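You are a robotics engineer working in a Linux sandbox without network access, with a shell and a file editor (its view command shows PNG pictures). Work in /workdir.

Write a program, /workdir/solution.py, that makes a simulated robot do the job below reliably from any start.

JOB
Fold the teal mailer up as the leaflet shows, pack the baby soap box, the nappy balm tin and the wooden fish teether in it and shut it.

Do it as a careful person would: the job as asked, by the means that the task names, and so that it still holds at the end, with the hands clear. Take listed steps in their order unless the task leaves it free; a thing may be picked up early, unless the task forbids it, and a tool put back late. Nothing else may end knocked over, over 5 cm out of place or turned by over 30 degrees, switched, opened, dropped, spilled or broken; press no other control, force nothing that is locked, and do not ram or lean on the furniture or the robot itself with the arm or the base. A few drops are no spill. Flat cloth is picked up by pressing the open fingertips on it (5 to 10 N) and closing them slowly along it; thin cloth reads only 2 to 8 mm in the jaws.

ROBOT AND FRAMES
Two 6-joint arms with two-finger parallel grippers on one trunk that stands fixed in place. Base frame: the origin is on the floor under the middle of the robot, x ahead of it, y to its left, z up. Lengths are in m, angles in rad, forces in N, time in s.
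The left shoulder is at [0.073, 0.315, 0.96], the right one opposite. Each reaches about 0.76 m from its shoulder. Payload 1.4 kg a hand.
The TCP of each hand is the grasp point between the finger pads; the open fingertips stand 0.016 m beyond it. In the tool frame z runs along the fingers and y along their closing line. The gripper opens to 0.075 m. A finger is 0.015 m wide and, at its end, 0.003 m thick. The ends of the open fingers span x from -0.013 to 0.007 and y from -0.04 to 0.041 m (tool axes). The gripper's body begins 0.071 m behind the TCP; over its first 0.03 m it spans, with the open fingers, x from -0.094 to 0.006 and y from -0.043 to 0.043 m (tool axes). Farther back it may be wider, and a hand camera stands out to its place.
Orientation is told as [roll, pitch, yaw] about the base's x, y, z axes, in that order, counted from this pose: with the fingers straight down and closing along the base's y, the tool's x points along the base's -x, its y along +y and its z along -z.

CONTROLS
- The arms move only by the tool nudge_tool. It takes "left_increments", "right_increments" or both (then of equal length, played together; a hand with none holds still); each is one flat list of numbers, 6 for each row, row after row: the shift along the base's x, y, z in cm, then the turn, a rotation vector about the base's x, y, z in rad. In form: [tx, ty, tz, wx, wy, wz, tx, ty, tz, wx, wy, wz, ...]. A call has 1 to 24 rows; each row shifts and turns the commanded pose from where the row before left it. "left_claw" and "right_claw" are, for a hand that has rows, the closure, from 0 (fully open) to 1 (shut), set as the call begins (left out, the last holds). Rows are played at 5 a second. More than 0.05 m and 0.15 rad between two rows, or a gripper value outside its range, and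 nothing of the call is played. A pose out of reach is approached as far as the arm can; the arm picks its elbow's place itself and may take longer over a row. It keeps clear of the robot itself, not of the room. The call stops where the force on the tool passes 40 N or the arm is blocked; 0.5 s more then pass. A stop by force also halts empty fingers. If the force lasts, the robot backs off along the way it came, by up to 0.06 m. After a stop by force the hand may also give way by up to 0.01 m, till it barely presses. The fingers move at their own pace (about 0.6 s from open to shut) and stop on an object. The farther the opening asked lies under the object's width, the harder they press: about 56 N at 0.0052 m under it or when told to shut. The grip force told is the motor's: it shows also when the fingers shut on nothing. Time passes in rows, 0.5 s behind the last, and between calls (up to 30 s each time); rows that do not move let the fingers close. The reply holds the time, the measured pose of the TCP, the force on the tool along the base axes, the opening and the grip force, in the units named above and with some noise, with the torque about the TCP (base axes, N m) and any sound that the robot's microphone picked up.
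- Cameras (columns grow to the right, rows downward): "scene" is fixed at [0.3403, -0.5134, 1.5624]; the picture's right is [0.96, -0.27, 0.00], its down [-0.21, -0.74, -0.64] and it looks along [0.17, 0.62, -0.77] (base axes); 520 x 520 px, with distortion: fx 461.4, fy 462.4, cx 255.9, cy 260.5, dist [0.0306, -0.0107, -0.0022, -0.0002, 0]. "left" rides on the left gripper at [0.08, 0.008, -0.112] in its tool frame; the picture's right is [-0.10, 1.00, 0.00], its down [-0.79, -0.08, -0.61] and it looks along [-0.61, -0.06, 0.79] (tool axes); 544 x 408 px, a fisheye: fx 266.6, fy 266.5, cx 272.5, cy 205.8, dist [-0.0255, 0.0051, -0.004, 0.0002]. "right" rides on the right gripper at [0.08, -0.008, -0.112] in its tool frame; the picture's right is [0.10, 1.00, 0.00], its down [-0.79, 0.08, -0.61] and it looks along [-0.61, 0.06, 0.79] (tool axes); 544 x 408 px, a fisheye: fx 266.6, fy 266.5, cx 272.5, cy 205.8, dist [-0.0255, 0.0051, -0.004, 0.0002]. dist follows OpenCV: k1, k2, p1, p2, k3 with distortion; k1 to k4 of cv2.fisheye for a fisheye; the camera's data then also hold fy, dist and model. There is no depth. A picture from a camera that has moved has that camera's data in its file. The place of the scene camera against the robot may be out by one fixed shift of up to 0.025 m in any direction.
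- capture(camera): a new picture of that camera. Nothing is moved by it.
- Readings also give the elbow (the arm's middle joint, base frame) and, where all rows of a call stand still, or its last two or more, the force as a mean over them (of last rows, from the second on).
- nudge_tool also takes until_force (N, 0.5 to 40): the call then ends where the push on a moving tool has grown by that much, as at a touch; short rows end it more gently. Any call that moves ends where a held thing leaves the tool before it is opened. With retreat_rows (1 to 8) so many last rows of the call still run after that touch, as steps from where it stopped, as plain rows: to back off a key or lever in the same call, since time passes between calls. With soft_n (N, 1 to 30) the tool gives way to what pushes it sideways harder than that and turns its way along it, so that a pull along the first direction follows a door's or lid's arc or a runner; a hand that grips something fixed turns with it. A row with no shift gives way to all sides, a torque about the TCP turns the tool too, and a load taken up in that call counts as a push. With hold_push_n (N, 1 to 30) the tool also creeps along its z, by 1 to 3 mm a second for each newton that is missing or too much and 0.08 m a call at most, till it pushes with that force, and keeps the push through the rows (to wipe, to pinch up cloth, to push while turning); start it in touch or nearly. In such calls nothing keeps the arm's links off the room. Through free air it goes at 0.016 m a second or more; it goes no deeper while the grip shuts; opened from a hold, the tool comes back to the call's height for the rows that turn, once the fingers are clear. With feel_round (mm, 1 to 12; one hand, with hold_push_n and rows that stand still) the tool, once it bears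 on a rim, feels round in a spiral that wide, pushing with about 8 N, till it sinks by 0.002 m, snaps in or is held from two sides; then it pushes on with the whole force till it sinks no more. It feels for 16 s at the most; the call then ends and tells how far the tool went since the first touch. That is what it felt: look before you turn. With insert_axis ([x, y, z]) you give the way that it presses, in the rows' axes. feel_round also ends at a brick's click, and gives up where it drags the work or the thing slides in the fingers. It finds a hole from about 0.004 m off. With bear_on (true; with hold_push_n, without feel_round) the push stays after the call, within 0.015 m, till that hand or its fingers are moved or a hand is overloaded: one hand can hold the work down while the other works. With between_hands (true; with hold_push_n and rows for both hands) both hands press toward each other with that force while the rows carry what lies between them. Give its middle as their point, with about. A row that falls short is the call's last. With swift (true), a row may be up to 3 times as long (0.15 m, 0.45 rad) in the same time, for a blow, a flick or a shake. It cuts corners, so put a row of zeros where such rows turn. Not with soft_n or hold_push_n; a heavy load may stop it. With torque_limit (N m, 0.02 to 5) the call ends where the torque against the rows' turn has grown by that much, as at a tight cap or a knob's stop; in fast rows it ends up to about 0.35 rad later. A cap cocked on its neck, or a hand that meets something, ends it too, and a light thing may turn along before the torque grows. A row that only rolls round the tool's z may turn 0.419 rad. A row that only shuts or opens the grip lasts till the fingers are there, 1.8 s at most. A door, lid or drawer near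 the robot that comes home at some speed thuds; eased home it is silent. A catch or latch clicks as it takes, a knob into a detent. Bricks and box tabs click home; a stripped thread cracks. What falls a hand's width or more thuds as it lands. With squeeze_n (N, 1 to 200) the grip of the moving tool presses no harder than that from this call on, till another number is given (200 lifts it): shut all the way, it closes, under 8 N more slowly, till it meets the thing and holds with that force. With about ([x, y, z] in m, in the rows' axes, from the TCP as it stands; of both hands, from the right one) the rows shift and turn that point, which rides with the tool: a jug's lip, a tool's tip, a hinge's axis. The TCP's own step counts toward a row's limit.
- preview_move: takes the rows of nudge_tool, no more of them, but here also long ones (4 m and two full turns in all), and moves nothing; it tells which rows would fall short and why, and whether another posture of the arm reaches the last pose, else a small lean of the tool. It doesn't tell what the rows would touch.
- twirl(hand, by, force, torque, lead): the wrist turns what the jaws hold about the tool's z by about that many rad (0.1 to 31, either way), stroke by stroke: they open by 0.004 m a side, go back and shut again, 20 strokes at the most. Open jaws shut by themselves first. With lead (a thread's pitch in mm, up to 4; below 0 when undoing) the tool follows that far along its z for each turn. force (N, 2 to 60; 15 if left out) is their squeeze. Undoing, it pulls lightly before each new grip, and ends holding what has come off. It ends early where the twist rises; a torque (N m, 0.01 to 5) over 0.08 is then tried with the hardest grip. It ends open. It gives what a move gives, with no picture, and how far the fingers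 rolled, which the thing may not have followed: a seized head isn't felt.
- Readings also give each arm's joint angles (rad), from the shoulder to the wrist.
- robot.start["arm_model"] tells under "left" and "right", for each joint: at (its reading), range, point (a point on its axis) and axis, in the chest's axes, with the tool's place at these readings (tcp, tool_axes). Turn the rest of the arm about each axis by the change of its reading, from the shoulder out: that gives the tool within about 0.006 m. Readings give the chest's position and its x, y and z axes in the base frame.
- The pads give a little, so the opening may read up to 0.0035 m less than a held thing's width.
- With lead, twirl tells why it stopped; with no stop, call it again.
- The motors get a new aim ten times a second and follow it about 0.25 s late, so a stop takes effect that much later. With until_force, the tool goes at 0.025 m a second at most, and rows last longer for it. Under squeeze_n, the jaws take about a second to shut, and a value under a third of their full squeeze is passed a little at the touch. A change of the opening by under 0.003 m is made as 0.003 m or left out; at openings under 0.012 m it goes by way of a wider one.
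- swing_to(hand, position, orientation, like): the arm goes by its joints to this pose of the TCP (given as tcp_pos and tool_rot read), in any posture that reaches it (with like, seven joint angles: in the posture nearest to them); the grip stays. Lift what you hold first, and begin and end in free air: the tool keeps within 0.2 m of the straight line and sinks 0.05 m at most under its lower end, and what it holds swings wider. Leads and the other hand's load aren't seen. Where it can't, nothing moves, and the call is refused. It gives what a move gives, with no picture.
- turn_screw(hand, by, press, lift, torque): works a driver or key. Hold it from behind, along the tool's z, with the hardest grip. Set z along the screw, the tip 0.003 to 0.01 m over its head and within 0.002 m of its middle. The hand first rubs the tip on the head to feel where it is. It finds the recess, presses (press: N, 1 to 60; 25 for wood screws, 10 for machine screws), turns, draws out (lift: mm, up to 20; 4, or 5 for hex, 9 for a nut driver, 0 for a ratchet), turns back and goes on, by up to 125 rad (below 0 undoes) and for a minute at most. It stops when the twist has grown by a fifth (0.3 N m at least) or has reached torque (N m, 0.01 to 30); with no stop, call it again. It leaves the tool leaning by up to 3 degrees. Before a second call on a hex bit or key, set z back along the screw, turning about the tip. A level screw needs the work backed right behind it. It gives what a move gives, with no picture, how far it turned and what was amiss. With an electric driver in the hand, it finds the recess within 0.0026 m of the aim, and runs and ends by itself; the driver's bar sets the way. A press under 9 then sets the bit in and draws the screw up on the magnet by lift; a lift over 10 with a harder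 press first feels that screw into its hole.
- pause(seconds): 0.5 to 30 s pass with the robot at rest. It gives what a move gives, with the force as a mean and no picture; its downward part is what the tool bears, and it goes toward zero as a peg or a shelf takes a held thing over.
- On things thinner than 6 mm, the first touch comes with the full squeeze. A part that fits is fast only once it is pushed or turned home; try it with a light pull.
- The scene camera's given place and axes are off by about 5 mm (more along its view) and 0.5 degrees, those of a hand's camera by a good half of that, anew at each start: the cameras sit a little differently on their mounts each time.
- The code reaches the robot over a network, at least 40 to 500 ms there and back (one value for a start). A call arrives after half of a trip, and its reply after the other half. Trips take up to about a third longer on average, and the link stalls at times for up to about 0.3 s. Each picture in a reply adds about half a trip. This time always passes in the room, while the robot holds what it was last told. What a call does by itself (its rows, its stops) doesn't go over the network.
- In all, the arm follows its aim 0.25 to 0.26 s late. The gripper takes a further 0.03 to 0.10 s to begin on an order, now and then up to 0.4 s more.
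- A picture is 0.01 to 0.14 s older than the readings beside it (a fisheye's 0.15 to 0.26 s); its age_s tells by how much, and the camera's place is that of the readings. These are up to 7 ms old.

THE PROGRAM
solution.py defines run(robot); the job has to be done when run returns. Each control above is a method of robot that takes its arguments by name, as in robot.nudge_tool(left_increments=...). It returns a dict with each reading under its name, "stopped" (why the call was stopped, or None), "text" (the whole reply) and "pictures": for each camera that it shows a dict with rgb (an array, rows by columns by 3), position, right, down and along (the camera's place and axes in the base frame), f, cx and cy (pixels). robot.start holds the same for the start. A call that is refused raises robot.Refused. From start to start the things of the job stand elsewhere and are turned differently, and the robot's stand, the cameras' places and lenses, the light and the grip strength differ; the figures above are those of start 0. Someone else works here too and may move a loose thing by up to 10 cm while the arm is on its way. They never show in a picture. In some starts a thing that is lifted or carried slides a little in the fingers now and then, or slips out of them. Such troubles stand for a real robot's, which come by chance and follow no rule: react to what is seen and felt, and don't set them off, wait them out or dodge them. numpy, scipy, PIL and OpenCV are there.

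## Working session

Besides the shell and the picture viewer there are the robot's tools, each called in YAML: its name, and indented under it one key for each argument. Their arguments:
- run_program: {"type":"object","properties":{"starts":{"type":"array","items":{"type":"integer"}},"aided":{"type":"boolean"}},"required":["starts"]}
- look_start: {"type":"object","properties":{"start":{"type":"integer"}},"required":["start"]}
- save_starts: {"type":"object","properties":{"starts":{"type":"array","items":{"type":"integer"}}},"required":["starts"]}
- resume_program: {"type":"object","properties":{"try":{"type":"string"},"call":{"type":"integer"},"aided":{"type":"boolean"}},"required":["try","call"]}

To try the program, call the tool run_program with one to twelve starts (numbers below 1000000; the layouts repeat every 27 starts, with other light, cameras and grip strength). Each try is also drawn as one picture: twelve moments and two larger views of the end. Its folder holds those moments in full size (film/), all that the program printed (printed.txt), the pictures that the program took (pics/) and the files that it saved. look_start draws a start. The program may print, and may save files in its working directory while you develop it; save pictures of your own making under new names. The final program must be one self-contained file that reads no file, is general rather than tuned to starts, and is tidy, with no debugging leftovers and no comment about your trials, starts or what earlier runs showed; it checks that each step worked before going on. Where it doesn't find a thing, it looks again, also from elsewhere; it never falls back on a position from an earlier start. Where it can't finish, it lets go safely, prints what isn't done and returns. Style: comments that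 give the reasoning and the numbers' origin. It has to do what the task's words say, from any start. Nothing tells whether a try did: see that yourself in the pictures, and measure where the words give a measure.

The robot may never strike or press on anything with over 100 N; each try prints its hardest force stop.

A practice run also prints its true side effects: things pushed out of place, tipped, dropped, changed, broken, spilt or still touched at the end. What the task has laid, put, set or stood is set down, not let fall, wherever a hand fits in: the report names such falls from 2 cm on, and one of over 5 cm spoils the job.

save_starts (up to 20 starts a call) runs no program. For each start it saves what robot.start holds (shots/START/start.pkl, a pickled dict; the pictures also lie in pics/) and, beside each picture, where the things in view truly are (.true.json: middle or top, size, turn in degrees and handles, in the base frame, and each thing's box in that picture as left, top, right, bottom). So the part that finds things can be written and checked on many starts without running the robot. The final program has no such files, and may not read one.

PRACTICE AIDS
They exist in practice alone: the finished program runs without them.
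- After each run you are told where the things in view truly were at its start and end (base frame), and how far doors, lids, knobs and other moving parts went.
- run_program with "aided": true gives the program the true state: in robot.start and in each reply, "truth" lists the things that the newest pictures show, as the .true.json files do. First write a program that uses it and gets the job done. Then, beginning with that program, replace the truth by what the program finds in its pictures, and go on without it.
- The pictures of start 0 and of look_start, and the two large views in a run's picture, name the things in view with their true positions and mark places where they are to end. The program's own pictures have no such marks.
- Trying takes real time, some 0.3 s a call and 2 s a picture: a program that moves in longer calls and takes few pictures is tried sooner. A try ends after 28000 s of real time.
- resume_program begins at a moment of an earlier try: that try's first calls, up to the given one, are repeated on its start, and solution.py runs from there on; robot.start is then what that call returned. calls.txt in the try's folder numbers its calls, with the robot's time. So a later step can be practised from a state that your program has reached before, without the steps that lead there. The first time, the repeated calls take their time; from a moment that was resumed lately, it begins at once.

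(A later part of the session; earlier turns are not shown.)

run_program:
  starts: [94,95,97,98,99,100,101,102,103]

```text
start 94: the program ran to its end; ended at 1040 s after 600 calls; force stops 1, the hardest at 40 N; side effects: none; picture: runs/143_start94/film.png
truly, at the start (base frame, m): teal mailer middle [0.377, 0.026, 0.741], turned -56.0 degrees; baby soap box middle [0.519, 0.36, 0.749], turned 94.0 degrees; teal mailer inside top [0.38, 0.029, 0.743], turned -56.0 degrees; nappy balm tin middle [0.491, 0.491, 0.749], turned -19.0 degrees; wooden fish teether middle [0.653, -0.179, 0.749], turned -90.0 degrees; teal mailer right front ear middle [0.378, -0.122, 0.741], turned to -0.0 degrees (shut 90.0, open 0.0); teal mailer right inner wall middle [0.486, -0.137, 0.741], turned to 0.0 degrees (shut 90.0, open 0.0); teal mailer right wall top middle [0.469, -0.11, 0.741], turned to 0.0 degrees (shut 90.0, open 0.0); teal mailer right outer wall middle [0.451, -0.084, 0.741], turned to -0.0 degrees (shut 90.0, open 0.0)
truly, at the end (base frame, m): teal mailer middle [0.417, -0.003, 0.741], turned -88.0 degrees; baby soap box middle [0.421, 0.052, 0.752], turned 178.0 degrees; teal mailer inside top [0.421, -0.003, 0.743], turned -88.0 degrees; nappy balm tin middle [0.424, -0.063, 0.752], turned -17.0 degrees; wooden fish teether middle [0.419, -0.003, 0.752], turned -177.0 degrees; teal mailer right wall top middle [0.422, -0.103, 0.799], turned to 93.2 degrees (shut 90.0, open 0.0); teal mailer left wall top middle [0.413, 0.097, 0.799], turned to 92.4 degrees (shut 90.0, open 0.0); teal mailer right outer wall middle [0.422, -0.107, 0.771], turned to 89.5 degrees (shut 90.0, open 0.0); teal mailer right lid wing middle [0.422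, -0.095, 0.776], turned to 88.9 degrees (shut 90.0, open 0.0); teal mailer right inner wall middle [0.421, -0.099, 0.771], turned to 86.0 degrees (shut 90.0, open 0.0); teal mailer left outer wall middle [0.413, 0.1, 0.771], turned to 89.5 degrees (shut 90.0, open 0.0); teal mailer left lid wing middle [0.414, 0.089, 0.776], turned to 88.9 degrees (shut 90.0, open 0.0); teal mailer left inner wall middle [0.413, 0.093, 0.771], turned to 86.9 degrees (shut 90.0, open 0.0); teal mailer lid middle [0.418, -0.003, 0.797], turned to 91.0 degrees (shut 90.0, open 0.0); teal mailer front wall middle [0.363, -0.005, 0.77], turned to 89.1 degrees (shut 90.0, open 0.0); teal mailer tuck flap middle [0.366, -0.005, 0.77], turned to 88.6 degrees (shut 90.0, open 0.0)
truly, parts that move: teal mailer right front ear turns from 90 (shut) to 0 (open) degrees: -0 at the start, -0 to 172 on the way, 89.5 at the end; teal mailer right inner wall turns from 90 (shut) to 0 (open) degrees: 0 at the start, 0 to 105.9 on the way, 86 at the end; teal mailer right wall top turns from 90 (shut) to 0 (open) degrees: 0 at the start, 0 to 100 on the way, 93.2 at the end; teal mailer right outer wall turns from 90 (shut) to 0 (open) degrees: -0 at the start, -0 to 90.4 on the way, 89.5 at the end; teal mailer left lid wing turns from 90 (shut) to 0 (open) degrees: 0 at the start, 0 to 172 on the way, 88.9 at the end; teal mailer left back ear turns from 90 (shut) to 0 (open) degrees: 0 at the start, -78.9 to 164.4 on the way, 89.5 at the end; teal mailer left inner wall turns from 90 (shut) to 0 (open) degrees: 0 at the start, 0 to 110.5 on the way, 86.9 at the end; teal mailer left wall top turns from 90 (shut) to 0 (open) degrees: 0 at the start, 0 to 97.7 on the way, 92.4 at the end
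raise_back: a move was stopped (stopped in row 1 (left hand): the force on the tool passed its limit at 40 N (the readings are from after the stop); the commanded pose is now the measured one); trying again
The mailer is folded, packed and shut.

start 95: the program ran to its end; ended at 923 s after 573 calls; force stops 0; side effects: none; picture: runs/143_start95/film.png
truly, at the start (base frame, m): teal mailer middle [0.34, 0.135, 0.741], turned -74.0 degrees; baby soap box middle [0.669, 0.31, 0.749], turned 169.0 degrees; teal mailer inside top [0.344, 0.136, 0.743], turned -74.0 degrees; nappy balm tin middle [0.496, 0.458, 0.749], turned -103.0 degrees; wooden fish teether middle [0.393, -0.237, 0.749], turned 96.0 degrees; teal mailer right front ear middle [0.297, -0.007, 0.741], turned to -0.0 degrees (shut 90.0, open 0.0); teal mailer left wall top middle [0.294, 0.293, 0.741], turned to 0.0 degrees (shut 90.0, open 0.0); teal mailer left outer wall middle [0.303, 0.262, 0.741], turned to -0.0 degrees (shut 90.0, open 0.0); teal mailer left inner wall middle [0.286, 0.324, 0.741], turned to 0.0 degrees (shut 90.0, open 0.0); teal mailer left front ear middle [0.228, 0.231, 0.741], turned to -0.0 degrees (shut 90.0, open 0.0); teal mailer left back ear middle [0.384, 0.276, 0.741], turned to 0.0 degrees (shut 90.0, open 0.0); teal mailer right outer wall middle [0.377, 0.008, 0.741], turned to -0.0 degrees (shut 90.0, open 0.0); teal mailer right wall top middle [0.386, -0.023, 0.741], turned to 0.0 degrees (shut 90.0, open 0.0); teal mailer right inner wall middle [0.395, -0.054, 0.741], turned to 0.0 degrees (shut 90.0, open 0.0); teal mailer front wall middle [0.261, 0.112, 0.741], turned to 0.0 degrees (shut 90.0, open 0.0); teal mailer back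 wall middle [0.42, 0.158, 0.741], turned to -0.0 degrees (shut 90.0, open 0.0)
truly, at the end (base frame, m): teal mailer middle [0.413, -0.003, 0.741], turned -87.0 degrees; baby soap box middle [0.419, 0.055, 0.752], turned 180.0 degrees; teal mailer inside top [0.417, -0.002, 0.743], turned -87.0 degrees; nappy balm tin middle [0.425, -0.061, 0.752], turned -96.0 degrees; wooden fish teether middle [0.42, -0.003, 0.752], turned 4.0 degrees; teal mailer left wall top middle [0.408, 0.097, 0.799], turned to 91.4 degrees (shut 90.0, open 0.0); teal mailer right wall top middle [0.418, -0.103, 0.799], turned to 92.5 degrees (shut 90.0, open 0.0); teal mailer left outer wall middle [0.407, 0.101, 0.771], turned to 89.5 degrees (shut 90.0, open 0.0); teal mailer left lid wing middle [0.409, 0.09, 0.776], turned to 88.9 degrees (shut 90.0, open 0.0); teal mailer left inner wall middle [0.408, 0.094, 0.771], turned to 87.9 degrees (shut 90.0, open 0.0); teal mailer right outer wall middle [0.419, -0.106, 0.771], turned to 89.5 degrees (shut 90.0, open 0.0); teal mailer right lid wing middle [0.419, -0.095, 0.776], turned to 88.9 degrees (shut 90.0, open 0.0); teal mailer right inner wall middle [0.418, -0.099, 0.771], turned to 86.8 degrees (shut 90.0, open 0.0); teal mailer lid middle [0.413, -0.003, 0.797], turned to 91.1 degrees (shut 90.0, open 0.0); teal mailer front wall middle [0.359, -0.006, 0.77], turned to 89.1 degrees (shut 90.0, open 0.0); teal mailer tuck flap middle [0.362, -0.005, 0.769], turned to 88.5 degrees (shut 90.0, open 0.0)
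truly, parts that move: teal mailer right front ear turns from 90 (shut) to 0 (open) degrees: -0 at the start, -0 to 168.7 on the way, 89.5 at the end; teal mailer left wall top turns from 90 (shut) to 0 (open) degrees: 0 at the start, 0 to 95.8 on the way, 91.4 at the end; teal mailer left outer wall turns from 90 (shut) to 0 (open) degrees: -0 at the start, -0 to 90.4 on the way, 89.5 at the end; teal mailer left inner wall turns from 90 (shut) to 0 (open) degrees: 0 at the start, 0 to 110.6 on the way, 87.9 at the end; teal mailer left front ear turns from 90 (shut) to 0 (open) degrees: -0 at the start, -0 to 163.2 on the way, 89.5 at the end; teal mailer left back ear turns from 90 (shut) to 0 (open) degrees: 0 at the start, -39.1 to 166.9 on the way, 89.5 at the end; teal mailer right outer wall turns from 90 (shut) to 0 (open) degrees: -0 at the start, -0 to 90.4 on the way, 89.5 at the end; teal mailer right wall top turns from 90 (shut) to 0 (open) degrees: 0 at the start, 0 to 99.1 on the way, 92.5 at the end
The mailer is folded, packed and shut.

start 97: the program ran to its end; ended at 919 s after 565 calls; force stops 0; side effects: none; picture: runs/143_start97/film.png
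truly, at the start (base frame, m): teal mailer middle [0.451, -0.103, 0.741], turned -77.0 degrees; baby soap box middle [0.48, 0.35, 0.749], turned 101.0 degrees; teal mailer inside top [0.455, -0.102, 0.743], turned -77.0 degrees; nappy balm tin middle [0.566, 0.63, 0.749], turned 25.0 degrees; wooden fish teether middle [0.42, -0.402, 0.749], turned -60.0 degrees; teal mailer front wall middle [0.371, -0.123, 0.741], turned to 0.0 degrees (shut 90.0, open 0.0); teal mailer left front ear middle [0.343, -0.002, 0.741], turned to -0.0 degrees (shut 90.0, open 0.0); teal mailer left outer wall middle [0.421, 0.025, 0.741], turned to -0.0 degrees (shut 90.0, open 0.0); teal mailer left wall top middle [0.413, 0.057, 0.741], turned to 0.0 degrees (shut 90.0, open 0.0); teal mailer right front ear middle [0.401, -0.243, 0.741], turned to -0.0 degrees (shut 90.0, open 0.0); teal mailer left inner wall middle [0.406, 0.088, 0.741], turned to 0.0 degrees (shut 90.0, open 0.0); teal mailer back wall middle [0.532, -0.084, 0.741], turned to -0.0 degrees (shut 90.0, open 0.0); teal mailer left back ear middle [0.502, 0.036, 0.741], turned to 0.0 degrees (shut 90.0, open 0.0); teal mailer right outer wall middle [0.482, -0.232, 0.741], turned to -0.0 degrees (shut 90.0, open 0.0); teal mailer right wall top middle [0.49, -0.264, 0.741], turned to 0.0 degrees (shut 90.0, open 0.0); teal mailer right back ear middle [0.56, -0.205, 0.741], turned to 0.0 degrees (shut 90.0, open 0.0)
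truly, at the end (base frame, m): teal mailer middle [0.405, -0.003, 0.741], turned -91.0 degrees; baby soap box middle [0.405, 0.054, 0.752], turned 178.0 degrees; teal mailer inside top [0.409, -0.003, 0.743], turned -91.0 degrees; nappy balm tin middle [0.408, -0.065, 0.752], turned 14.0 degrees; wooden fish teether middle [0.407, -0.004, 0.752], turned 0.0 degrees; teal mailer right wall top middle [0.404, -0.104, 0.799], turned to 92.5 degrees (shut 90.0, open 0.0); teal mailer left wall top middle [0.406, 0.097, 0.799], turned to 92.6 degrees (shut 90.0, open 0.0); teal mailer right outer wall middle [0.404, -0.107, 0.771], turned to 89.5 degrees (shut 90.0, open 0.0); teal mailer right inner wall middle [0.404, -0.1, 0.771], turned to 86.8 degrees (shut 90.0, open 0.0); teal mailer left outer wall middle [0.406, 0.1, 0.771], turned to 89.5 degrees (shut 90.0, open 0.0); teal mailer right lid wing middle [0.404, -0.094, 0.776], turned to 94.8 degrees (shut 90.0, open 0.0); teal mailer left lid wing middle [0.406, 0.089, 0.776], turned to 88.9 degrees (shut 90.0, open 0.0); teal mailer left inner wall middle [0.406, 0.093, 0.771], turned to 86.7 degrees (shut 90.0, open 0.0); teal mailer lid middle [0.405, -0.003, 0.797], turned to 91.0 degrees (shut 90.0, open 0.0); teal mailer front wall middle [0.35, -0.003, 0.77], turned to 89.1 degrees (shut 90.0, open 0.0); teal mailer tuck flap middle [0.353, -0.003, 0.77], turned to 88.6 degrees (shut 90.0, open 0.0)
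truly, parts that move: teal mailer front wall turns from 90 (shut) to 0 (open) degrees: 0 at the start, 0 to 116.8 on the way, 89.1 at the end; teal mailer left front ear turns from 90 (shut) to 0 (open) degrees: -0 at the start, -0 to 159.5 on the way, 89.5 at the end; teal mailer left outer wall turns from 90 (shut) to 0 (open) degrees: -0 at the start, -0 to 90.4 on the way, 89.5 at the end; teal mailer left wall top turns from 90 (shut) to 0 (open) degrees: 0 at the start, 0 to 99.4 on the way, 92.6 at the end; teal mailer right front ear turns from 90 (shut) to 0 (open) degrees: -0 at the start, -0 to 172 on the way, 89.5 at the end; teal mailer left inner wall turns from 90 (shut) to 0 (open) degrees: 0 at the start, 0 to 111.2 on the way, 86.7 at the end; teal mailer back wall turns from 90 (shut) to 0 (open) degrees: -0 at the start, -0 to 161.6 on the way, 91.3 at the end; teal mailer left back ear turns from 90 (shut) to 0 (open) degrees: 0 at the start, -40 to 168.1 on the way, 89.5 at the end
The mailer is folded, packed and shut.

start 98: the program ran to its end; ended at 906 s after 575 calls; force stops 0; side effects: none; picture: runs/143_start98/film.png
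truly, at the start (base frame, m): teal mailer middle [0.399, -0.028, 0.741], turned -81.0 degrees; baby soap box middle [0.524, 0.458, 0.749], turned 61.0 degrees; teal mailer inside top [0.403, -0.027, 0.743], turned -81.0 degrees; nappy balm tin middle [0.635, 0.154, 0.749], turned -74.0 degrees; wooden fish teether middle [0.39, -0.363, 0.749], turned -100.0 degrees; teal mailer right front ear middle [0.339, -0.163, 0.741], turned to -0.0 degrees (shut 90.0, open 0.0); teal mailer left inner wall middle [0.367, 0.166, 0.741], turned to 0.0 degrees (shut 90.0, open 0.0); teal mailer right outer wall middle [0.421, -0.159, 0.741], turned to -0.0 degrees (shut 90.0, open 0.0); teal mailer left wall top middle [0.372, 0.135, 0.741], turned to 0.0 degrees (shut 90.0, open 0.0); teal mailer right wall top middle [0.426, -0.191, 0.741], turned to 0.0 degrees (shut 90.0, open 0.0); teal mailer right inner wall middle [0.431, -0.222, 0.741], turned to 0.0 degrees (shut 90.0, open 0.0); teal mailer left outer wall middle [0.377, 0.103, 0.741], turned to -0.0 degrees (shut 90.0, open 0.0); teal mailer left front ear middle [0.298, 0.081, 0.741], turned to -0.0 degrees (shut 90.0, open 0.0); teal mailer front wall middle [0.317, -0.041, 0.741], turned to 0.0 degrees (shut 90.0, open 0.0); teal mailer right back ear middle [0.5, -0.136, 0.741], turned to 0.0 degrees (shut 90.0, open 0.0); teal mailer left back ear middle [0.459, 0.107, 0.741], turned to 0.0 degrees (shut 90.0, open 0.0)
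truly, at the end (base frame, m): teal mailer middle [0.416, -0.002, 0.741], turned -91.0 degrees; baby soap box middle [0.43, 0.055, 0.752], turned -6.0 degrees; teal mailer inside top [0.42, -0.002, 0.743], turned -91.0 degrees; nappy balm tin middle [0.417, -0.06, 0.752], turned -74.0 degrees; wooden fish teether middle [0.419, -0.001, 0.752], turned -1.0 degrees; teal mailer right wall top middle [0.413, -0.102, 0.799], turned to 93.0 degrees (shut 90.0, open 0.0); teal mailer left wall top middle [0.418, 0.098, 0.799], turned to 92.7 degrees (shut 90.0, open 0.0); teal mailer right outer wall middle [0.413, -0.105, 0.771], turned to 89.5 degrees (shut 90.0, open 0.0); teal mailer left outer wall middle [0.418, 0.102, 0.771], turned to 89.5 degrees (shut 90.0, open 0.0); teal mailer right lid wing middle [0.414, -0.094, 0.776], turned to 88.9 degrees (shut 90.0, open 0.0); teal mailer right inner wall middle [0.413, -0.098, 0.771], turned to 86.3 degrees (shut 90.0, open 0.0); teal mailer left lid wing middle [0.419, 0.091, 0.776], turned to 88.9 degrees (shut 90.0, open 0.0); teal mailer left inner wall middle [0.418, 0.095, 0.771], turned to 86.6 degrees (shut 90.0, open 0.0); teal mailer lid middle [0.416, -0.002, 0.797], turned to 91.2 degrees (shut 90.0, open 0.0); teal mailer front wall middle [0.361, 0.0, 0.77], turned to 89.1 degrees (shut 90.0, open 0.0); teal mailer tuck flap middle [0.364, 0.0, 0.769], turned to 88.4 degrees (shut 90.0, open 0.0)
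truly, parts that move: teal mailer right front ear turns from 90 (shut) to 0 (open) degrees: -0 at the start, -0 to 172 on the way, 89.5 at the end; teal mailer left inner wall turns from 90 (shut) to 0 (open) degrees: 0 at the start, 0 to 110.9 on the way, 86.6 at the end; teal mailer right outer wall turns from 90 (shut) to 0 (open) degrees: -0 at the start, -0 to 90.4 on the way, 89.5 at the end; teal mailer left wall top turns from 90 (shut) to 0 (open) degrees: 0 at the start, 0 to 97.5 on the way, 92.7 at the end; teal mailer right wall top turns from 90 (shut) to 0 (open) degrees: 0 at the start, 0 to 100.1 on the way, 93 at the end; teal mailer right inner wall turns from 90 (shut) to 0 (open) degrees: 0 at the start, 0 to 110.4 on the way, 86.3 at the end; teal mailer left outer wall turns from 90 (shut) to 0 (open) degrees: -0 at the start, -0 to 90.5 on the way, 89.5 at the end; teal mailer left front ear turns from 90 (shut) to 0 (open) degrees: -0 at the start, -0 to 160.9 on the way, 89.5 at the end
The mailer is folded, packed and shut.

start 99: the program ran to its end; ended at 1180 s after 609 calls; force stops 0; side effects: none; picture: runs/143_start99/film.png
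truly, at the start (base frame, m): teal mailer middle [0.563, 0.039, 0.741], turned 81.0 degrees; baby soap box middle [0.508, 0.395, 0.749], turned -120.0 degrees; teal mailer inside top [0.559, 0.04, 0.743], turned 81.0 degrees; nappy balm tin middle [0.363, 0.484, 0.749], turned -72.0 degrees; wooden fish teether middle [0.442, -0.382, 0.749], turned 17.0 degrees; teal mailer right lid wing middle [0.416, 0.175, 0.741], turned to 0.0 degrees (shut 90.0, open 0.0); teal mailer left lid wing middle [0.383, -0.049, 0.741], turned to 0.0 degrees (shut 90.0, open 0.0); teal mailer tuck flap middle [0.323, 0.075, 0.741], turned to -0.0 degrees (shut 90.0, open 0.0); teal mailer right back ear middle [0.5, 0.173, 0.741], turned to 0.0 degrees (shut 90.0, open 0.0); teal mailer lid middle [0.4, 0.063, 0.741], turned to -0.0 degrees (shut 90.0, open 0.0); teal mailer left back ear middle [0.464, -0.071, 0.741], turned to 0.0 degrees (shut 90.0, open 0.0); teal mailer back wall middle [0.48, 0.051, 0.741], turned to -0.0 degrees (shut 90.0, open 0.0); teal mailer right wall top middle [0.587, 0.202, 0.741], turned to 0.0 degrees (shut 90.0, open 0.0); teal mailer right outer wall middle [0.582, 0.17, 0.741], turned to -0.0 degrees (shut 90.0, open 0.0); teal mailer right inner wall middle [0.592, 0.233, 0.741], turned to 0.0 degrees (shut 90.0, open 0.0); teal mailer left outer wall middle [0.543, -0.092, 0.741], turned to -0.0 degrees (shut 90.0, open 0.0)
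truly, at the end (base frame, m): teal mailer middle [0.406, -0.011, 0.741], turned -87.0 degrees; baby soap box middle [0.408, 0.048, 0.752], turned 180.0 degrees; teal mailer inside top [0.41, -0.011, 0.743], turned -87.0 degrees; nappy balm tin middle [0.412, -0.067, 0.752], turned -70.0 degrees; wooden fish teether middle [0.411, -0.009, 0.752], turned 4.0 degrees; teal mailer right wall top middle [0.411, -0.111, 0.799], turned to 92.4 degrees (shut 90.0, open 0.0); teal mailer right outer wall middle [0.411, -0.114, 0.771], turned to 89.5 degrees (shut 90.0, open 0.0); teal mailer left wall top middle [0.401, 0.089, 0.799], turned to 92.7 degrees (shut 90.0, open 0.0); teal mailer right lid wing middle [0.411, -0.103, 0.776], turned to 89.6 degrees (shut 90.0, open 0.0); teal mailer right inner wall middle [0.411, -0.107, 0.771], turned to 86.9 degrees (shut 90.0, open 0.0); teal mailer left outer wall middle [0.401, 0.092, 0.771], turned to 89.5 degrees (shut 90.0, open 0.0); teal mailer left inner wall middle [0.402, 0.085, 0.771], turned to 86.6 degrees (shut 90.0, open 0.0); teal mailer left lid wing middle [0.402, 0.081, 0.776], turned to 90.2 degrees (shut 90.0, open 0.0); teal mailer lid middle [0.407, -0.011, 0.797], turned to 91.0 degrees (shut 90.0, open 0.0); teal mailer front wall middle [0.352, -0.014, 0.77], turned to 89.1 degrees (shut 90.0, open 0.0); teal mailer tuck flap middle [0.355, -0.013, 0.77], turned to 88.6 degrees (shut 90.0, open 0.0)
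truly, parts that move: teal mailer right lid wing turns from 90 (shut) to 0 (open) degrees: 0 at the start, -14.2 to 171.1 on the way, 89.6 at the end; teal mailer left lid wing turns from 90 (shut) to 0 (open) degrees: 0 at the start, 0 to 172 on the way, 90.2 at the end; teal mailer tuck flap turns from 90 (shut) to 0 (open) degrees: -0 at the start, -0 to 134.6 on the way, 88.6 at the end; teal mailer right back ear turns from 90 (shut) to 0 (open) degrees: 0 at the start, -78.8 to 169.8 on the way, 89.5 at the end; teal mailer lid turns from 90 (shut) to 0 (open) degrees: -0 at the start, -55.1 to 91.2 on the way, 91 at the end; teal mailer left back ear turns from 90 (shut) to 0 (open) degrees: 0 at the start, -40.9 to 164.2 on the way, 89.5 at the end; teal mailer back wall turns from 90 (shut) to 0 (open) degrees: -0 at the start, -0.1 to 161.6 on the way, 91.3 at the end; teal mailer right wall top turns from 90 (shut) to 0 (open) degrees: 0 at the start, 0 to 100.1 on the way, 92.4 at the end
The mailer is folded, packed and shut.

start 100: the program ran to its end; ended at 926 s after 594 calls; force stops 0; side effects: none; picture: runs/143_start100/film.png
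truly, at the start (base frame, m): teal mailer middle [0.481, 0.026, 0.741], turned -105.0 degrees; baby soap box middle [0.497, 0.361, 0.749], turned 148.0 degrees; teal mailer inside top [0.485, 0.025, 0.743], turned -105.0 degrees; nappy balm tin middle [0.611, 0.461, 0.749], turned -26.0 degrees; wooden fish teether middle [0.422, -0.323, 0.749], turned -154.0 degrees; teal mailer right front ear middle [0.371, -0.073, 0.741], turned to -0.0 degrees (shut 90.0, open 0.0); teal mailer right outer wall middle [0.448, -0.102, 0.741], turned to -0.0 degrees (shut 90.0, open 0.0); teal mailer right wall top middle [0.44, -0.133, 0.741], turned to 0.0 degrees (shut 90.0, open 0.0); teal mailer right inner wall middle [0.432, -0.164, 0.741], turned to 0.0 degrees (shut 90.0, open 0.0); teal mailer front wall middle [0.401, 0.047, 0.741], turned to 0.0 degrees (shut 90.0, open 0.0); teal mailer right back ear middle [0.529, -0.114, 0.741], turned to 0.0 degrees (shut 90.0, open 0.0); teal mailer back wall middle [0.562, 0.005, 0.741], turned to -0.0 degrees (shut 90.0, open 0.0); teal mailer left front ear middle [0.434, 0.166, 0.741], turned to -0.0 degrees (shut 90.0, open 0.0); teal mailer right lid wing middle [0.612, -0.125, 0.741], turned to 0.0 degrees (shut 90.0, open 0.0); teal mailer left outer wall middle [0.515, 0.154, 0.741], turned to -0.0 degrees (shut 90.0, open 0.0); teal mailer lid middle [0.64, -0.015, 0.741], turned to -0.0 degrees (shut 90.0, open 0.0)
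truly, at the end (base frame, m): teal mailer middle [0.41, 0.003, 0.741], turned -89.0 degrees; baby soap box middle [0.412, 0.06, 0.752], turned 177.0 degrees; teal mailer inside top [0.414, 0.003, 0.743], turned -89.0 degrees; nappy balm tin middle [0.413, -0.057, 0.752], turned -39.0 degrees; wooden fish teether middle [0.413, 0.004, 0.752], turned -179.0 degrees; teal mailer right wall top middle [0.411, -0.098, 0.799], turned to 93.1 degrees (shut 90.0, open 0.0); teal mailer left wall top middle [0.409, 0.103, 0.799], turned to 92.2 degrees (shut 90.0, open 0.0); teal mailer right outer wall middle [0.411, -0.101, 0.771], turned to 89.5 degrees (shut 90.0, open 0.0); teal mailer left outer wall middle [0.409, 0.106, 0.771], turned to 89.5 degrees (shut 90.0, open 0.0); teal mailer right lid wing middle [0.411, -0.09, 0.776], turned to 89.0 degrees (shut 90.0, open 0.0); teal mailer right inner wall middle [0.411, -0.094, 0.771], turned to 86.1 degrees (shut 90.0, open 0.0); teal mailer left lid wing middle [0.41, 0.095, 0.776], turned to 88.9 degrees (shut 90.0, open 0.0); teal mailer left inner wall middle [0.409, 0.099, 0.771], turned to 87.1 degrees (shut 90.0, open 0.0); teal mailer lid middle [0.41, 0.003, 0.797], turned to 90.9 degrees (shut 90.0, open 0.0); teal mailer front wall middle [0.355, 0.002, 0.77], turned to 89.1 degrees (shut 90.0, open 0.0); teal mailer tuck flap middle [0.358, 0.002, 0.77], turned to 88.6 degrees (shut 90.0, open 0.0)
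truly, parts that move: teal mailer right front ear turns from 90 (shut) to 0 (open) degrees: -0 at the start, -0 to 172 on the way, 89.5 at the end; teal mailer right outer wall turns from 90 (shut) to 0 (open) degrees: -0 at the start, -0 to 90.4 on the way, 89.5 at the end; teal mailer right wall top turns from 90 (shut) to 0 (open) degrees: 0 at the start, 0 to 100.3 on the way, 93.1 at the end; teal mailer right inner wall turns from 90 (shut) to 0 (open) degrees: 0 at the start, 0 to 107.6 on the way, 86.1 at the end; teal mailer front wall turns from 90 (shut) to 0 (open) degrees: 0 at the start, 0 to 117 on the way, 89.1 at the end; teal mailer right back ear turns from 90 (shut) to 0 (open) degrees: 0 at the start, -78.9 to 166.5 on the way, 89.5 at the end; teal mailer back wall turns from 90 (shut) to 0 (open) degrees: -0 at the start, -0 to 161.5 on the way, 91.3 at the end; teal mailer left front ear turns from 90 (shut) to 0 (open) degrees: -0 at the start, -0 to 164.4 on the way, 89.5 at the end
The mailer is folded, packed and shut.

start 101: the program ran to its end; ended at 918 s after 552 calls; force stops 0; side effects: none; picture: runs/143_start101/film.png
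truly, at the start (base frame, m): teal mailer middle [0.362, -0.002, 0.741], turned -80.0 degrees; baby soap box middle [0.274, 0.336, 0.749], turned -69.0 degrees; teal mailer inside top [0.366, -0.001, 0.743], turned -80.0 degrees; nappy balm tin middle [0.468, 0.422, 0.749], turned 124.0 degrees; wooden fish teether middle [0.376, -0.381, 0.749], turned -44.0 degrees; teal mailer left inner wall middle [0.327, 0.192, 0.741], turned to 0.0 degrees (shut 90.0, open 0.0); teal mailer left wall top middle [0.332, 0.16, 0.741], turned to 0.0 degrees (shut 90.0, open 0.0); teal mailer left outer wall middle [0.338, 0.129, 0.741], turned to -0.0 degrees (shut 90.0, open 0.0); teal mailer left back ear middle [0.42, 0.134, 0.741], turned to 0.0 degrees (shut 90.0, open 0.0); teal mailer left front ear middle [0.26, 0.105, 0.741], turned to -0.0 degrees (shut 90.0, open 0.0); teal mailer left lid wing middle [0.504, 0.139, 0.741], turned to 0.0 degrees (shut 90.0, open 0.0); teal mailer front wall middle [0.281, -0.017, 0.741], turned to 0.0 degrees (shut 90.0, open 0.0); teal mailer right front ear middle [0.304, -0.138, 0.741], turned to -0.0 degrees (shut 90.0, open 0.0); teal mailer back wall middle [0.444, 0.013, 0.741], turned to -0.0 degrees (shut 90.0, open 0.0); teal mailer right outer wall middle [0.386, -0.132, 0.741], turned to -0.0 degrees (shut 90.0, open 0.0); teal mailer right wall top middle [0.392, -0.164, 0.741], turned to 0.0 degrees (shut 90.0, open 0.0)
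truly, at the end (base frame, m): teal mailer middle [0.403, -0.009, 0.741], turned -90.0 degrees; baby soap box middle [0.407, 0.05, 0.752], turned -2.0 degrees; teal mailer inside top [0.407, -0.009, 0.743], turned -90.0 degrees; nappy balm tin middle [0.408, -0.066, 0.752], turned 127.0 degrees; wooden fish teether middle [0.409, -0.009, 0.752], turned 1.0 degrees; teal mailer right wall top middle [0.403, -0.109, 0.799], turned to 92.2 degrees (shut 90.0, open 0.0); teal mailer right outer wall middle [0.403, -0.112, 0.771], turned to 89.5 degrees (shut 90.0, open 0.0); teal mailer left wall top middle [0.403, 0.092, 0.8], turned to 90.0 degrees (shut 90.0, open 0.0); teal mailer right inner wall middle [0.403, -0.105, 0.771], turned to 87.1 degrees (shut 90.0, open 0.0); teal mailer right lid wing middle [0.404, -0.1, 0.776], turned to 90.7 degrees (shut 90.0, open 0.0); teal mailer left outer wall middle [0.403, 0.095, 0.771], turned to 89.5 degrees (shut 90.0, open 0.0); teal mailer left inner wall middle [0.403, 0.088, 0.771], turned to 89.3 degrees (shut 90.0, open 0.0); teal mailer left lid wing middle [0.404, 0.084, 0.776], turned to 88.9 degrees (shut 90.0, open 0.0); teal mailer lid middle [0.404, -0.009, 0.797], turned to 91.1 degrees (shut 90.0, open 0.0); teal mailer front wall middle [0.349, -0.008, 0.77], turned to 89.1 degrees (shut 90.0, open 0.0); teal mailer tuck flap middle [0.352, -0.008, 0.769], turned to 88.5 degrees (shut 90.0, open 0.0)
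truly, parts that move: teal mailer left inner wall turns from 90 (shut) to 0 (open) degrees: 0 at the start, 0 to 110.4 on the way, 89.3 at the end; teal mailer left wall top turns from 90 (shut) to 0 (open) degrees: 0 at the start, 0 to 99.6 on the way, 90 at the end; teal mailer left outer wall turns from 90 (shut) to 0 (open) degrees: -0 at the start, -0 to 90.4 on the way, 89.5 at the end; teal mailer left back ear turns from 90 (shut) to 0 (open) degrees: 0 at the start, -40.2 to 167.6 on the way, 89.5 at the end; teal mailer left front ear turns from 90 (shut) to 0 (open) degrees: -0 at the start, -0 to 162.1 on the way, 89.5 at the end; teal mailer left lid wing turns from 90 (shut) to 0 (open) degrees: 0 at the start, 0 to 172 on the way, 88.9 at the end; teal mailer front wall turns from 90 (shut) to 0 (open) degrees: 0 at the start, 0 to 117 on the way, 89.1 at the end; teal mailer right front ear turns from 90 (shut) to 0 (open) degrees: -0 at the start, -0 to 172 on the way, 89.5 at the end
The mailer is folded, packed and shut.

start 102: the program ran to its end; ended at 928 s after 600 calls; force stops 0; side effects: none; picture: runs/143_start102/film.png
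truly, at the start (base frame, m): teal mailer middle [0.467, 0.036, 0.741], turned -93.0 degrees; baby soap box middle [0.678, 0.281, 0.749], turned 83.0 degrees; teal mailer inside top [0.471, 0.035, 0.743], turned -93.0 degrees; nappy balm tin middle [0.575, 0.341, 0.749], turned -167.0 degrees; wooden fish teether middle [0.507, -0.328, 0.749], turned -121.0 degrees; teal mailer right front ear middle [0.38, -0.084, 0.741], turned to -0.0 degrees (shut 90.0, open 0.0); teal mailer right outer wall middle [0.461, -0.097, 0.741], turned to -0.0 degrees (shut 90.0, open 0.0); teal mailer front wall middle [0.385, 0.04, 0.741], turned to -0.0 degrees (shut 90.0, open 0.0); teal mailer right wall top middle [0.459, -0.129, 0.741], turned to 0.0 degrees (shut 90.0, open 0.0); teal mailer right inner wall middle [0.458, -0.161, 0.741], turned to 0.0 degrees (shut 90.0, open 0.0); teal mailer left front ear middle [0.392, 0.163, 0.741], turned to -0.0 degrees (shut 90.0, open 0.0); teal mailer left outer wall middle [0.474, 0.168, 0.741], turned to -0.0 degrees (shut 90.0, open 0.0); teal mailer right back ear middle [0.543, -0.092, 0.741], turned to 0.0 degrees (shut 90.0, open 0.0); teal mailer left wall top middle [0.475, 0.2, 0.741], turned to 0.0 degrees (shut 90.0, open 0.0); teal mailer left inner wall middle [0.477, 0.232, 0.741], turned to 0.0 degrees (shut 90.0, open 0.0); teal mailer back wall middle [0.55, 0.032, 0.741], turned to -0.0 degrees (shut 90.0, open 0.0)
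truly, at the end (base frame, m): teal mailer middle [0.409, -0.01, 0.741], turned -89.0 degrees; baby soap box middle [0.414, 0.047, 0.752], turned -4.0 degrees; teal mailer inside top [0.413, -0.01, 0.743], turned -89.0 degrees; nappy balm tin middle [0.412, -0.067, 0.752], turned -164.0 degrees; wooden fish teether middle [0.413, -0.008, 0.752], turned -179.0 degrees; teal mailer right wall top middle [0.411, -0.11, 0.799], turned to 93.3 degrees (shut 90.0, open 0.0); teal mailer right outer wall middle [0.411, -0.113, 0.771], turned to 89.5 degrees (shut 90.0, open 0.0); teal mailer left wall top middle [0.408, 0.091, 0.799], turned to 93.4 degrees (shut 90.0, open 0.0); teal mailer right lid wing middle [0.411, -0.102, 0.776], turned to 89.6 degrees (shut 90.0, open 0.0); teal mailer right inner wall middle [0.411, -0.106, 0.771], turned to 85.9 degrees (shut 90.0, open 0.0); teal mailer left outer wall middle [0.408, 0.094, 0.771], turned to 89.5 degrees (shut 90.0, open 0.0); teal mailer left lid wing middle [0.409, 0.083, 0.776], turned to 88.9 degrees (shut 90.0, open 0.0); teal mailer left inner wall middle [0.408, 0.087, 0.771], turned to 85.9 degrees (shut 90.0, open 0.0); teal mailer lid middle [0.41, -0.01, 0.797], turned to 91.1 degrees (shut 90.0, open 0.0); teal mailer front wall middle [0.355, -0.01, 0.77], turned to 89.1 degrees (shut 90.0, open 0.0); teal mailer tuck flap middle [0.358, -0.01, 0.769], turned to 88.5 degrees (shut 90.0, open 0.0)
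truly, parts that move: teal mailer right front ear turns from 90 (shut) to 0 (open) degrees: -0 at the start, -0 to 172 on the way, 89.5 at the end; teal mailer right outer wall turns from 90 (shut) to 0 (open) degrees: -0 at the start, -0 to 90.4 on the way, 89.5 at the end; teal mailer front wall turns from 90 (shut) to 0 (open) degrees: -0 at the start, -0 to 116.2 on the way, 89.1 at the end; teal mailer right wall top turns from 90 (shut) to 0 (open) degrees: 0 at the start, 0 to 100.3 on the way, 93.3 at the end; teal mailer right inner wall turns from 90 (shut) to 0 (open) degrees: 0 at the start, 0 to 109.8 on the way, 85.9 at the end; teal mailer left front ear turns from 90 (shut) to 0 (open) degrees: -0 at the start, -0 to 161.9 on the way, 89.5 at the end; teal mailer left outer wall turns from 90 (shut) to 0 (open) degrees: -0 at the start, -0.1 to 90.4 on the way, 89.5 at the end; teal mailer right back ear turns from 90 (shut) to 0 (open) degrees: 0 at the start, -78.9 to 169.6 on the way, 89.5 at the end
The mailer is folded, packed and shut.

start 103: the program ran to its end; ended at 1030 s after 659 calls; force stops 0; side effects: none; picture: runs/143_start103/film.png
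truly, at the start (base frame, m): teal mailer middle [0.54, 0.063, 0.741], turned 55.0 degrees; baby soap box middle [0.569, 0.444, 0.749], turned -104.0 degrees; teal mailer inside top [0.536, 0.065, 0.743], turned 55.0 degrees; nappy balm tin middle [0.513, 0.359, 0.749], turned -179.0 degrees; wooden fish teether middle [0.523, -0.408, 0.749], turned -141.0 degrees; teal mailer left inner wall middle [0.427, -0.098, 0.741], turned to 0.0 degrees (shut 90.0, open 0.0); teal mailer left wall top middle [0.445, -0.072, 0.741], turned to 0.0 degrees (shut 90.0, open 0.0); teal mailer left back ear middle [0.402, 0.008, 0.741], turned to 0.0 degrees (shut 90.0, open 0.0); teal mailer left outer wall middle [0.464, -0.046, 0.741], turned to -0.0 degrees (shut 90.0, open 0.0); teal mailer left lid wing middle [0.34, 0.065, 0.741], turned to 0.0 degrees (shut 90.0, open 0.0); teal mailer left front ear middle [0.536, -0.085, 0.741], turned to -0.0 degrees (shut 90.0, open 0.0); teal mailer back wall middle [0.471, 0.11, 0.741], turned to -0.0 degrees (shut 90.0, open 0.0); teal mailer lid middle [0.405, 0.157, 0.741], turned to -0.0 degrees (shut 90.0, open 0.0); teal mailer tuck flap middle [0.341, 0.202, 0.741], turned to -0.0 degrees (shut 90.0, open 0.0); teal mailer front wall middle [0.607, 0.015, 0.741], turned to 0.0 degrees (shut 90.0, open 0.0); teal mailer right lid wing middle [0.469, 0.25, 0.741], turned to 0.0 degrees (shut 90.0, open 0.0)
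truly, at the end (base frame, m): teal mailer middle [0.399, -0.008, 0.741], turned -89.0 degrees; baby soap box middle [0.403, 0.05, 0.752], turned 175.0 degrees; teal mailer inside top [0.403, -0.008, 0.743], turned -89.0 degrees; nappy balm tin middle [0.401, -0.065, 0.752], turned -178.0 degrees; wooden fish teether middle [0.402, -0.007, 0.752], turned -179.0 degrees; teal mailer right wall top middle [0.4, -0.108, 0.799], turned to 92.9 degrees (shut 90.0, open 0.0); teal mailer right outer wall middle [0.4, -0.111, 0.771], turned to 89.5 degrees (shut 90.0, open 0.0); teal mailer left wall top middle [0.398, 0.093, 0.799], turned to 92.3 degrees (shut 90.0, open 0.0); teal mailer right lid wing middle [0.4, -0.1, 0.776], turned to 88.9 degrees (shut 90.0, open 0.0); teal mailer right inner wall middle [0.4, -0.104, 0.771], turned to 86.3 degrees (shut 90.0, open 0.0); teal mailer left outer wall middle [0.398, 0.096, 0.771], turned to 89.5 degrees (shut 90.0, open 0.0); teal mailer left lid wing middle [0.399, 0.085, 0.776], turned to 88.9 degrees (shut 90.0, open 0.0); teal mailer left inner wall middle [0.398, 0.089, 0.771], turned to 87.0 degrees (shut 90.0, open 0.0); teal mailer lid middle [0.399, -0.008, 0.797], turned to 91.0 degrees (shut 90.0, open 0.0); teal mailer front wall middle [0.344, -0.008, 0.77], turned to 89.1 degrees (shut 90.0, open 0.0); teal mailer tuck flap middle [0.347, -0.008, 0.77], turned to 88.6 degrees (shut 90.0, open 0.0)
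truly, parts that move: teal mailer left inner wall turns from 90 (shut) to 0 (open) degrees: 0 at the start, 0 to 111.2 on the way, 87 at the end; teal mailer left wall top turns from 90 (shut) to 0 (open) degrees: 0 at the start, 0 to 97.1 on the way, 92.3 at the end; teal mailer left back ear turns from 90 (shut) to 0 (open) degrees: 0 at the start, -39.8 to 165.4 on the way, 89.5 at the end; teal mailer left outer wall turns from 90 (shut) to 0 (open) degrees: -0 at the start, -0 to 90.4 on the way, 89.5 at the end; teal mailer left lid wing turns from 90 (shut) to 0 (open) degrees: 0 at the start, 0 to 172 on the way, 88.9 at the end; teal mailer left front ear turns from 90 (shut) to 0 (open) degrees: -0 at the start, -0 to 162.2 on the way, 89.5 at the end; teal mailer back wall turns from 90 (shut) to 0 (open) degrees: -0 at the start, -0.1 to 161.6 on the way, 91.3 at the end; teal mailer lid turns from 90 (shut) to 0 (open) degrees: -0 at the start, -55.8 to 91.2 on the way, 91 at the end
The mailer is folded, packed and shut.
```

```bash
cd /workdir && ls runs/142_start86/pics | wc -l && ls runs/142_start86/pics | grep png | tail -60 | tr '\n' ' '; awk '$2>560 && $2<760' runs/142_start86/calls.txt | grep -n capture | tr '\n' ';'; cat src/p7_pack.py
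```

```text
142
037_right.png 041_right.png 045_right.png 048_right.png 052_right.png 056_right.png 060_right.png 064_right.png 067_right.png 072_left.png 077_right.png 082_right.png 085_right.png 102_left.png 119_right.png 138_right.png 157_right.png 160_right.png 196_right.png 211_right.png 233_right.png 236_right.png 244_right.png 264_left.png 267_left.png 288_left.png 299_left.png 333_left.png 342_left.png 353_right.png 368_right.png 379_right.png 411_right.png 419_left.png 422_left.png 442_left.png 446_left.png 449_left.png 457_left.png 471_left.png 474_left.png 477_left.png 485_left.png 499_left.png 518_right.png 521_right.png 529_right.png 542_right.png 545_right.png 556_left.png 567_right.png 576_right.png 583_right.png 590_left.png 600_left.png 603_left.png 617_right.png 631_right.png 641_right.png 660_right.png 3:373 561.8 s capture;6:376 566.7 s capture;25:395 589.3 s capture;29:399 594.4 s capture;32:402 598.1 s capture;40:410 607.8 s capture;53:423 622.4 s capture;56:426 625.6 s capture;59:429 630.7 s capture;67:437 640.7 s capture;80:450 656.6 s capture;98:468 678.9 s capture;101:471 683.3 s capture;109:479 693.6 s capture;122:492 709.2 s capture;125:495 712.5 s capture;135:505 723.3 s capture;146:516 744.9 s capture;# ----------------------------------------------------------------------------------- packing

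CARRY = 80  # fingertips' height over the table, with which a thing clears the 60 mm walls
FLOOR = 2 * HALF
UPRIGHT = {'back': 3, 'lid': 6}


def lies_inside(rig, thing):
    """Is the thing's middle within the walls, which stand 95 and 52 mm from the floor's?"""
    if thing.pose is None:
        return False
    return bool((np.abs((inverse(rig.box) @ thing.pose)[:2, 3]) < (80, 38)).all())


def free_end(rig, hand):
    """+1 for the hand's own end of the mailer, or -1 where a thing lies there already."""
    taken = [hand.to_own(thing.pose)[0, 3] for thing in rig.things if thing.packed]
    return -1 if taken and taken[0] > 0 else 1


def spread_out(hand):
    """Open the fingers between the first two things, which makes room for the third.

    The gap is made 66 mm wide and a little towards the first thing, which is the narrower. That
    keeps both within 86 mm of the middle; farther out, the lid's wings would come down on them.
    """
    M = pose((-2 * free_end(hand.rig, hand), 3, CARRY), -90, PACK_LEAN)
    hand.move(M, step=20, jaws=8)
    hand.lower(FLOOR + 6)
    for jaws in (24, 38, 48, 54):
        hand.grip(jaws)
    hand.move(M, step=15, jaws=46)


def check_hold(rig):
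    hand, thing, _ = rig.carried
    if abs(hand.opening() - thing.width) > 12:
        raise Failed('the %s has slipped out of the fingers' % thing.name)


def put_in(rig, hand, thing):
    """Carry the thing low to the mailer's side, lift it over the wall and set it down inside."""
    hand.rise(35)
    hand.fly(pose((190, -20, 35), -90, PACK_LEAN))
    check_hold(rig)
    held = hand.place() @ rig.carried[2]
    score, seen = thing.seek(rig.view(hand), held[:3, 3], 24)
    if score > 0.6:  # it may have slid along the pads
        slid = np.clip((inverse(hand.place()) @ seen - rig.carried[2])[:3, 3] @ (1, 0, 0), -20, 20)
        rig.carried = hand, thing, shift(rig.carried[2], slid, 0, 0)
    middle = hand.to_own(hand.aim @ rig.carried[2])[:3, 3] - hand.goal()[:3, 3]
    down = pose((thing.slot * free_end(rig, hand), 2, FLOOR) - middle, -90, PACK_LEAN)
    hand.travel(shift(hand.goal(), -10, 0, CARRY - 35), shift(down, 0, 0, CARRY - down[2, 3]))
    check_hold(rig)
    hand.lower(down[2, 3])
    check_hold(rig)
    if hand.goal()[2, 3] > down[2, 3] + thing.HEIGHT + 8:
        raise Failed('the %s has met a wall' % thing.name)
    release(rig)
    hand.move(shift(hand.goal(), 0, 0, CARRY), step=15)


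def pack(rig, thing):
    """Pick the thing up and put it in, unless it lies there, and see that it does."""
    for hand in rig.hands:
        if hand.holds_card():
            hand.withdraw(24, 50)
    find_things(rig)
    hand = hand_for(rig, thing.pose[:3, 3])
    rig.other(hand).rest()
    hand.rise(130)
    look(rig, hand, UPRIGHT)
    bring_back(rig, hand)
    if not lies_inside(rig, thing):
        hand = pick(rig, thing, [PACK_LEAN])
        if hand is None:
            make_room(rig, apply(rig.box, OUTLINE))
            hand = pick(rig, thing, [PACK_LEAN])
        if hand is None:
            raise Failed('the %s lies where it can not be taken' % thing.name)
        put_in(rig, hand, thing)
    view = look(rig, hand, UPRIGHT, pose((30, 0, 130), -90, 8)).view
    score, seen = thing.seek(view, thing.pose[:3, 3] + (0, 0, FLOOR), 30)
    thing.pose = seen if score > 0.6 else None
    if not lies_inside(rig, thing):
        raise Failed('the %s is not to be seen in the mailer' % thing.name)
    thing.packed = True
    if sum(other.packed for other in rig.things) == 2:
        spread_out(hand)
```

```bash
cd /workdir && grep -n "def raise_back" -A75 src/p6_fold.py; ls runs/143_start94/film runs/143_start94/pics | grep -v json | tr '\n' ' '; awk '$2>200 && $2<420' runs/143_start94/calls.txt | awk '{printf "%s:%s:%s ",$1,$2,substr($4,1,3)}'
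```

```text
76:def raise_back(rig):
77-    """Pull the lid by its wing right over the floor, which leaves the back wall standing."""
78-    hand = rig.right
79-    rig.left.press_on(pose((20, -38, 4), 0, 15, -45), 22)
80-    look(rig, hand, {'wing right': 8, **dict.fromkeys(rig.angles, 8)}, BY_THE_WING, slide=4)
81-    back, lid, wing = [rig.angles.get(name, 0) for name in ('back', 'lid', 'wing right')]
82-    keys = [key for key in OVER_THE_BACK if key[0] > back + 10]
83-    hand.fly(on_wing(back, lid, wing, keys[0][3], 45), jaws=20)
84-    hand.move(on_wing(back, lid, wing, keys[0][3]), step=6)
85-    hand.pinch('lid wing')
86-    push, aside = FREE, 0
87-    for key in keys + keys[-1:]:
88-        rig.angles.update(back=max(back, key[0] / 2), lid=key[1] / 2)  # if it were let go here
89-        push = hand.follow(shift(on_wing(*key), aside, 0, 0), push * (0, 1, 1), most=24)
90-        # Along the crease the hand gives way, or it would drag the blank from under the other.
91-        aside += 0.25 * hand.force()[0] * (abs(hand.force()[0]) > 3)
92-        if not hand.holds_card():
93-            raise Failed('the lid wing slipped out of the fingers')
94-    hand.move((shift(on_wing(150, -58, -10, -26), aside, 0, 0), push / 3),
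95-              shift(on_wing(120, -44, 5, -22), aside, 0, 0), on_wing(100, -36, 25, -14),
96-              on_wing(90, -33, 45, -5))
97-    hand.withdraw(25, 45)
98-    rig.angles.update({'back': 85, 'lid': -25, 'wing right': 10,
99-                       'back ear right': -40, 'back ear left': -40})
100-    look(rig, hand, {'back': 10, 'lid': 10, 'wing right': 15, 'back ear right': 20,
101-                     'back ear left': 20})
102-    if rig.angles['back'] < 74:
103-        raise Failed('the back wall does not stand')
104-
105-
106-def on_front(front, height=36):
107-    """A fork on the front wall, `height` from its crease, leaning out to the hand's own side."""
108-    return panel('front', front) @ pose((45, -54 - height, 0), 0, 30, -90)
109-
110-
111-def tipped(angle, v):
112-    """The mailer tipped backwards over the line at v on the table."""
113-    return about((0, v, 0), rx(-angle))
114-
115-
116-def lift_front(rig, hand, tipper):
117-    """Tip the mailer by its lid, take the front wall as it comes off the table, and stand it up."""
118-    front = rig.angles['front']
119-    hand.fly(pose((190, -30, 190), 0, 25, -20), jaws=64)
120-    on_lid = apply(panel('lid', rig.angles['back'], rig.angles['lid']), [(0, 190, 45), (0, 190, 3)])
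121-    tipper.move(shift(tipper.goal(), 0, 0, 12))
122-    tipper.travel(pose((0, 10, 90), 0, 15, -45), pose(on_lid[0], 0, 15, -45))
123-    # The back ears stand out behind the wall, so the mailer rolls over a line 30 mm behind it.
124-    # Of the fingers' 55 degrees, about 15 go into the creases.
125-    tipper.move(*[pose(apply(tipped(a, 85), on_lid[1]), 0, 15 + a / 5.5, a / 2.2 - 45)
126-                  for a in range(0, 56, 11)], step=8)
127-    angles = {**rig.angles, 'back': rig.angles['back'] - 9, 'lid': rig.angles['lid'] - 5,
128-              'back ear right': -25, 'back ear left': -25}
129-    view, spreads = rig.view(hand), {'back': 5, 'lid': 5, 'back ear right': 10, 'back ear left': 10}
130-    fit = max((Fit(view, shift(rig.box @ tipped(a, 85), slid, 0, 0), angles, spreads, 1e-3, (8, 3))
131-               for a in (30, 38, 46) for slid in (0, 12)), key=lambda fit: fit.score)
132-    if not fit.good(0.6):
133-        raise Failed('the mailer is not tipped as it should be')
134-    mailer = inverse(rig.box) @ fit.error @ fit.box
135-    hand.travel(mailer @ on_front(front, 92))
136-    hand.move(mailer @ on_front(front, 33))
137-    hand.pinch('front wall')
138-    tipper.move(backed(tipper.goal(), 50), step=12)
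139-    tipper.travel(pose((200, 30, 200), -20, 20, -20))
140-    rig.box, rig.angles = WORKPLACE, {**angles, 'front': 60, 'back': 79, 'lid': -28}
141-    hand.move(*[shift(tipped(tilt, 54) @ on_front(max(front, angle)), 0, 0, z) for tilt, angle, z in
142-                ((45, 0, 25), (35, 25, 20), (22, 55, 12), (8, 80, 8), (0, 90, 12))])
143-
144-
145-def raise_front(rig):
146-    """Fold the front wall beyond upright, and go on holding it."""
147-    hand = rig.right
148-    look(rig, hand, {'front': 10, 'back': 5, 'lid': 5})
149-    if rig.angles['front'] < 45:
150-        lift_front(rig, hand, rig.left)
151-    else:
runs/143_start94/film: 00_0s.png 01_38s.png 02_76s.png 03_111s.png 04_164s.png 05_235s.png 06_362s.png 07_500s.png 08_650s.png 09_762s.png 10_895s.png 11_1040s.png  runs/143_start94/pics: 000_left.png 000_right.png 000_scene.png 006_left.png 010_left.png 014_left.png 017_left.png 021_left.png 025_left.png 029_left.png 033_left.png 037_left.png 042_right.png 046_right.png 049_right.png 053_right.png 057_right.png 061_right.png 065_right.png 069_right.png 072_right.png 078_left.png 082_right.png 087_left.png 092_right.png 096_right.png 105_right.png 114_right.png 130_right.png 150_right.png 153_right.png 188_right.png 201_right.png 228_right.png 250_right.png 253_right.png 261_right.png 281_left.png 285_left.png 306_left.png 316_left.png 354_left.png 363_left.png 374_right.png 389_right.png 400_right.png 435_right.png 443_left.png 446_left.png 454_left.png 468_left.png 471_left.png 474_left.png 483_left.png 496_left.png 515_right.png 518_right.png 526_right.png 539_right.png 543_right.png 553_left.png 564_right.png 573_right.png 580_right.png 587_left.png 596_left.png 599_left.png 612_right.png 626_right.png 636_right.png 655_right.png 121:201.0:nud 122:202.2:pau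 123:202.5:cap 124:204.2:nud 125:205.4:pau 126:205.7:cap 127:209.9:nud 128:211.2:nud 129:212.2:nud 130:213.2:nud 131:214.1:nud 132:215.1:nud 133:216.4:nud 134:219.0:nud 135:220.6:nud 136:221.5:nud 137:222.4:nud 138:223.4:nud 139:224.3:nud 140:225.6:nud 141:227.1:nud 142:228.2:nud 143:232.6:nud 144:234.5:nud 145:236.3:nud 146:237.8:nud 147:238.8:nud 148:239.7:nud 149:240.6:nud 150:241.6:nud 151:242.9:nud 152:244.5:nud 153:248.3:nud 154:251.2:nud 155:253.2:nud 156:254.4:pau 157:254.6:cap 158:256.4:nud 159:259.2:nud 160:260.6:nud 161:261.5:nud 162:262.4:nud 163:263.4:nud 164:264.4:nud 165:265.3:nud 166:266.9:nud 167:267.8:nud 168:269.0:pau 169:269.2:cap 170:271.4:nud 171:273.7:nud 172:274.7:nud 173:275.6:nud 174:276.6:nud 175:277.7:nud 176:279.4:nud 177:280.6:nud 178:282.3:nud 179:283.4:nud 180:284.8:nud 181:288.9:nud 182:290.1:nud 183:291.5:nud 184:295.2:nud 185:299.7:nud 186:301.1:nud 187:302.0:nud 188:302.9:nud 189:303.8:nud 190:305.2:nud 191:307.5:nud 192:308.7:pau 193:308.9:cap 194:313.7:nud 195:316.1:nud 196:317.3:nud 197:319.0:nud 198:320.5:nud 199:322.1:nud 200:323.7:nud 201:325.3:nud 202:326.8:nud 203:328.3:nud 204:329.7:nud 205:330.8:nud 206:332.0:nud 207:332.9:nud 208:336.9:nud 209:338.0:nud 210:339.6:nud 211:342.7:nud 212:344.0:pau 213:344.2:cap 214:346.3:nud 215:347.6:pau 216:347.8:cap 217:352.4:nud 218:354.1:nud 219:356.0:nud 220:361.6:nud 221:362.7:nud 222:364.0:pau 223:364.2:cap 224:367.7:nud 225:369.6:nud 226:371.0:nud 227:372.7:nud 228:376.7:nud 229:381.2:nud 230:382.1:nud 231:383.1:nud 232:384.0:nud 233:384.9:nud 234:385.9:nud 235:386.8:nud 236:387.7:nud 237:388.8:nud 238:391.2:nud 239:392.9:nud 240:396.7:nud 241:397.9:pau 242:398.1:cap 243:401.1:nud 244:402.4:pau 245:402.6:cap 246:406.5:nud 247:408.2:nud 248:412.5:nud 249:415.5:nud 250:417.7:nud 251:419.4:nud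 
```

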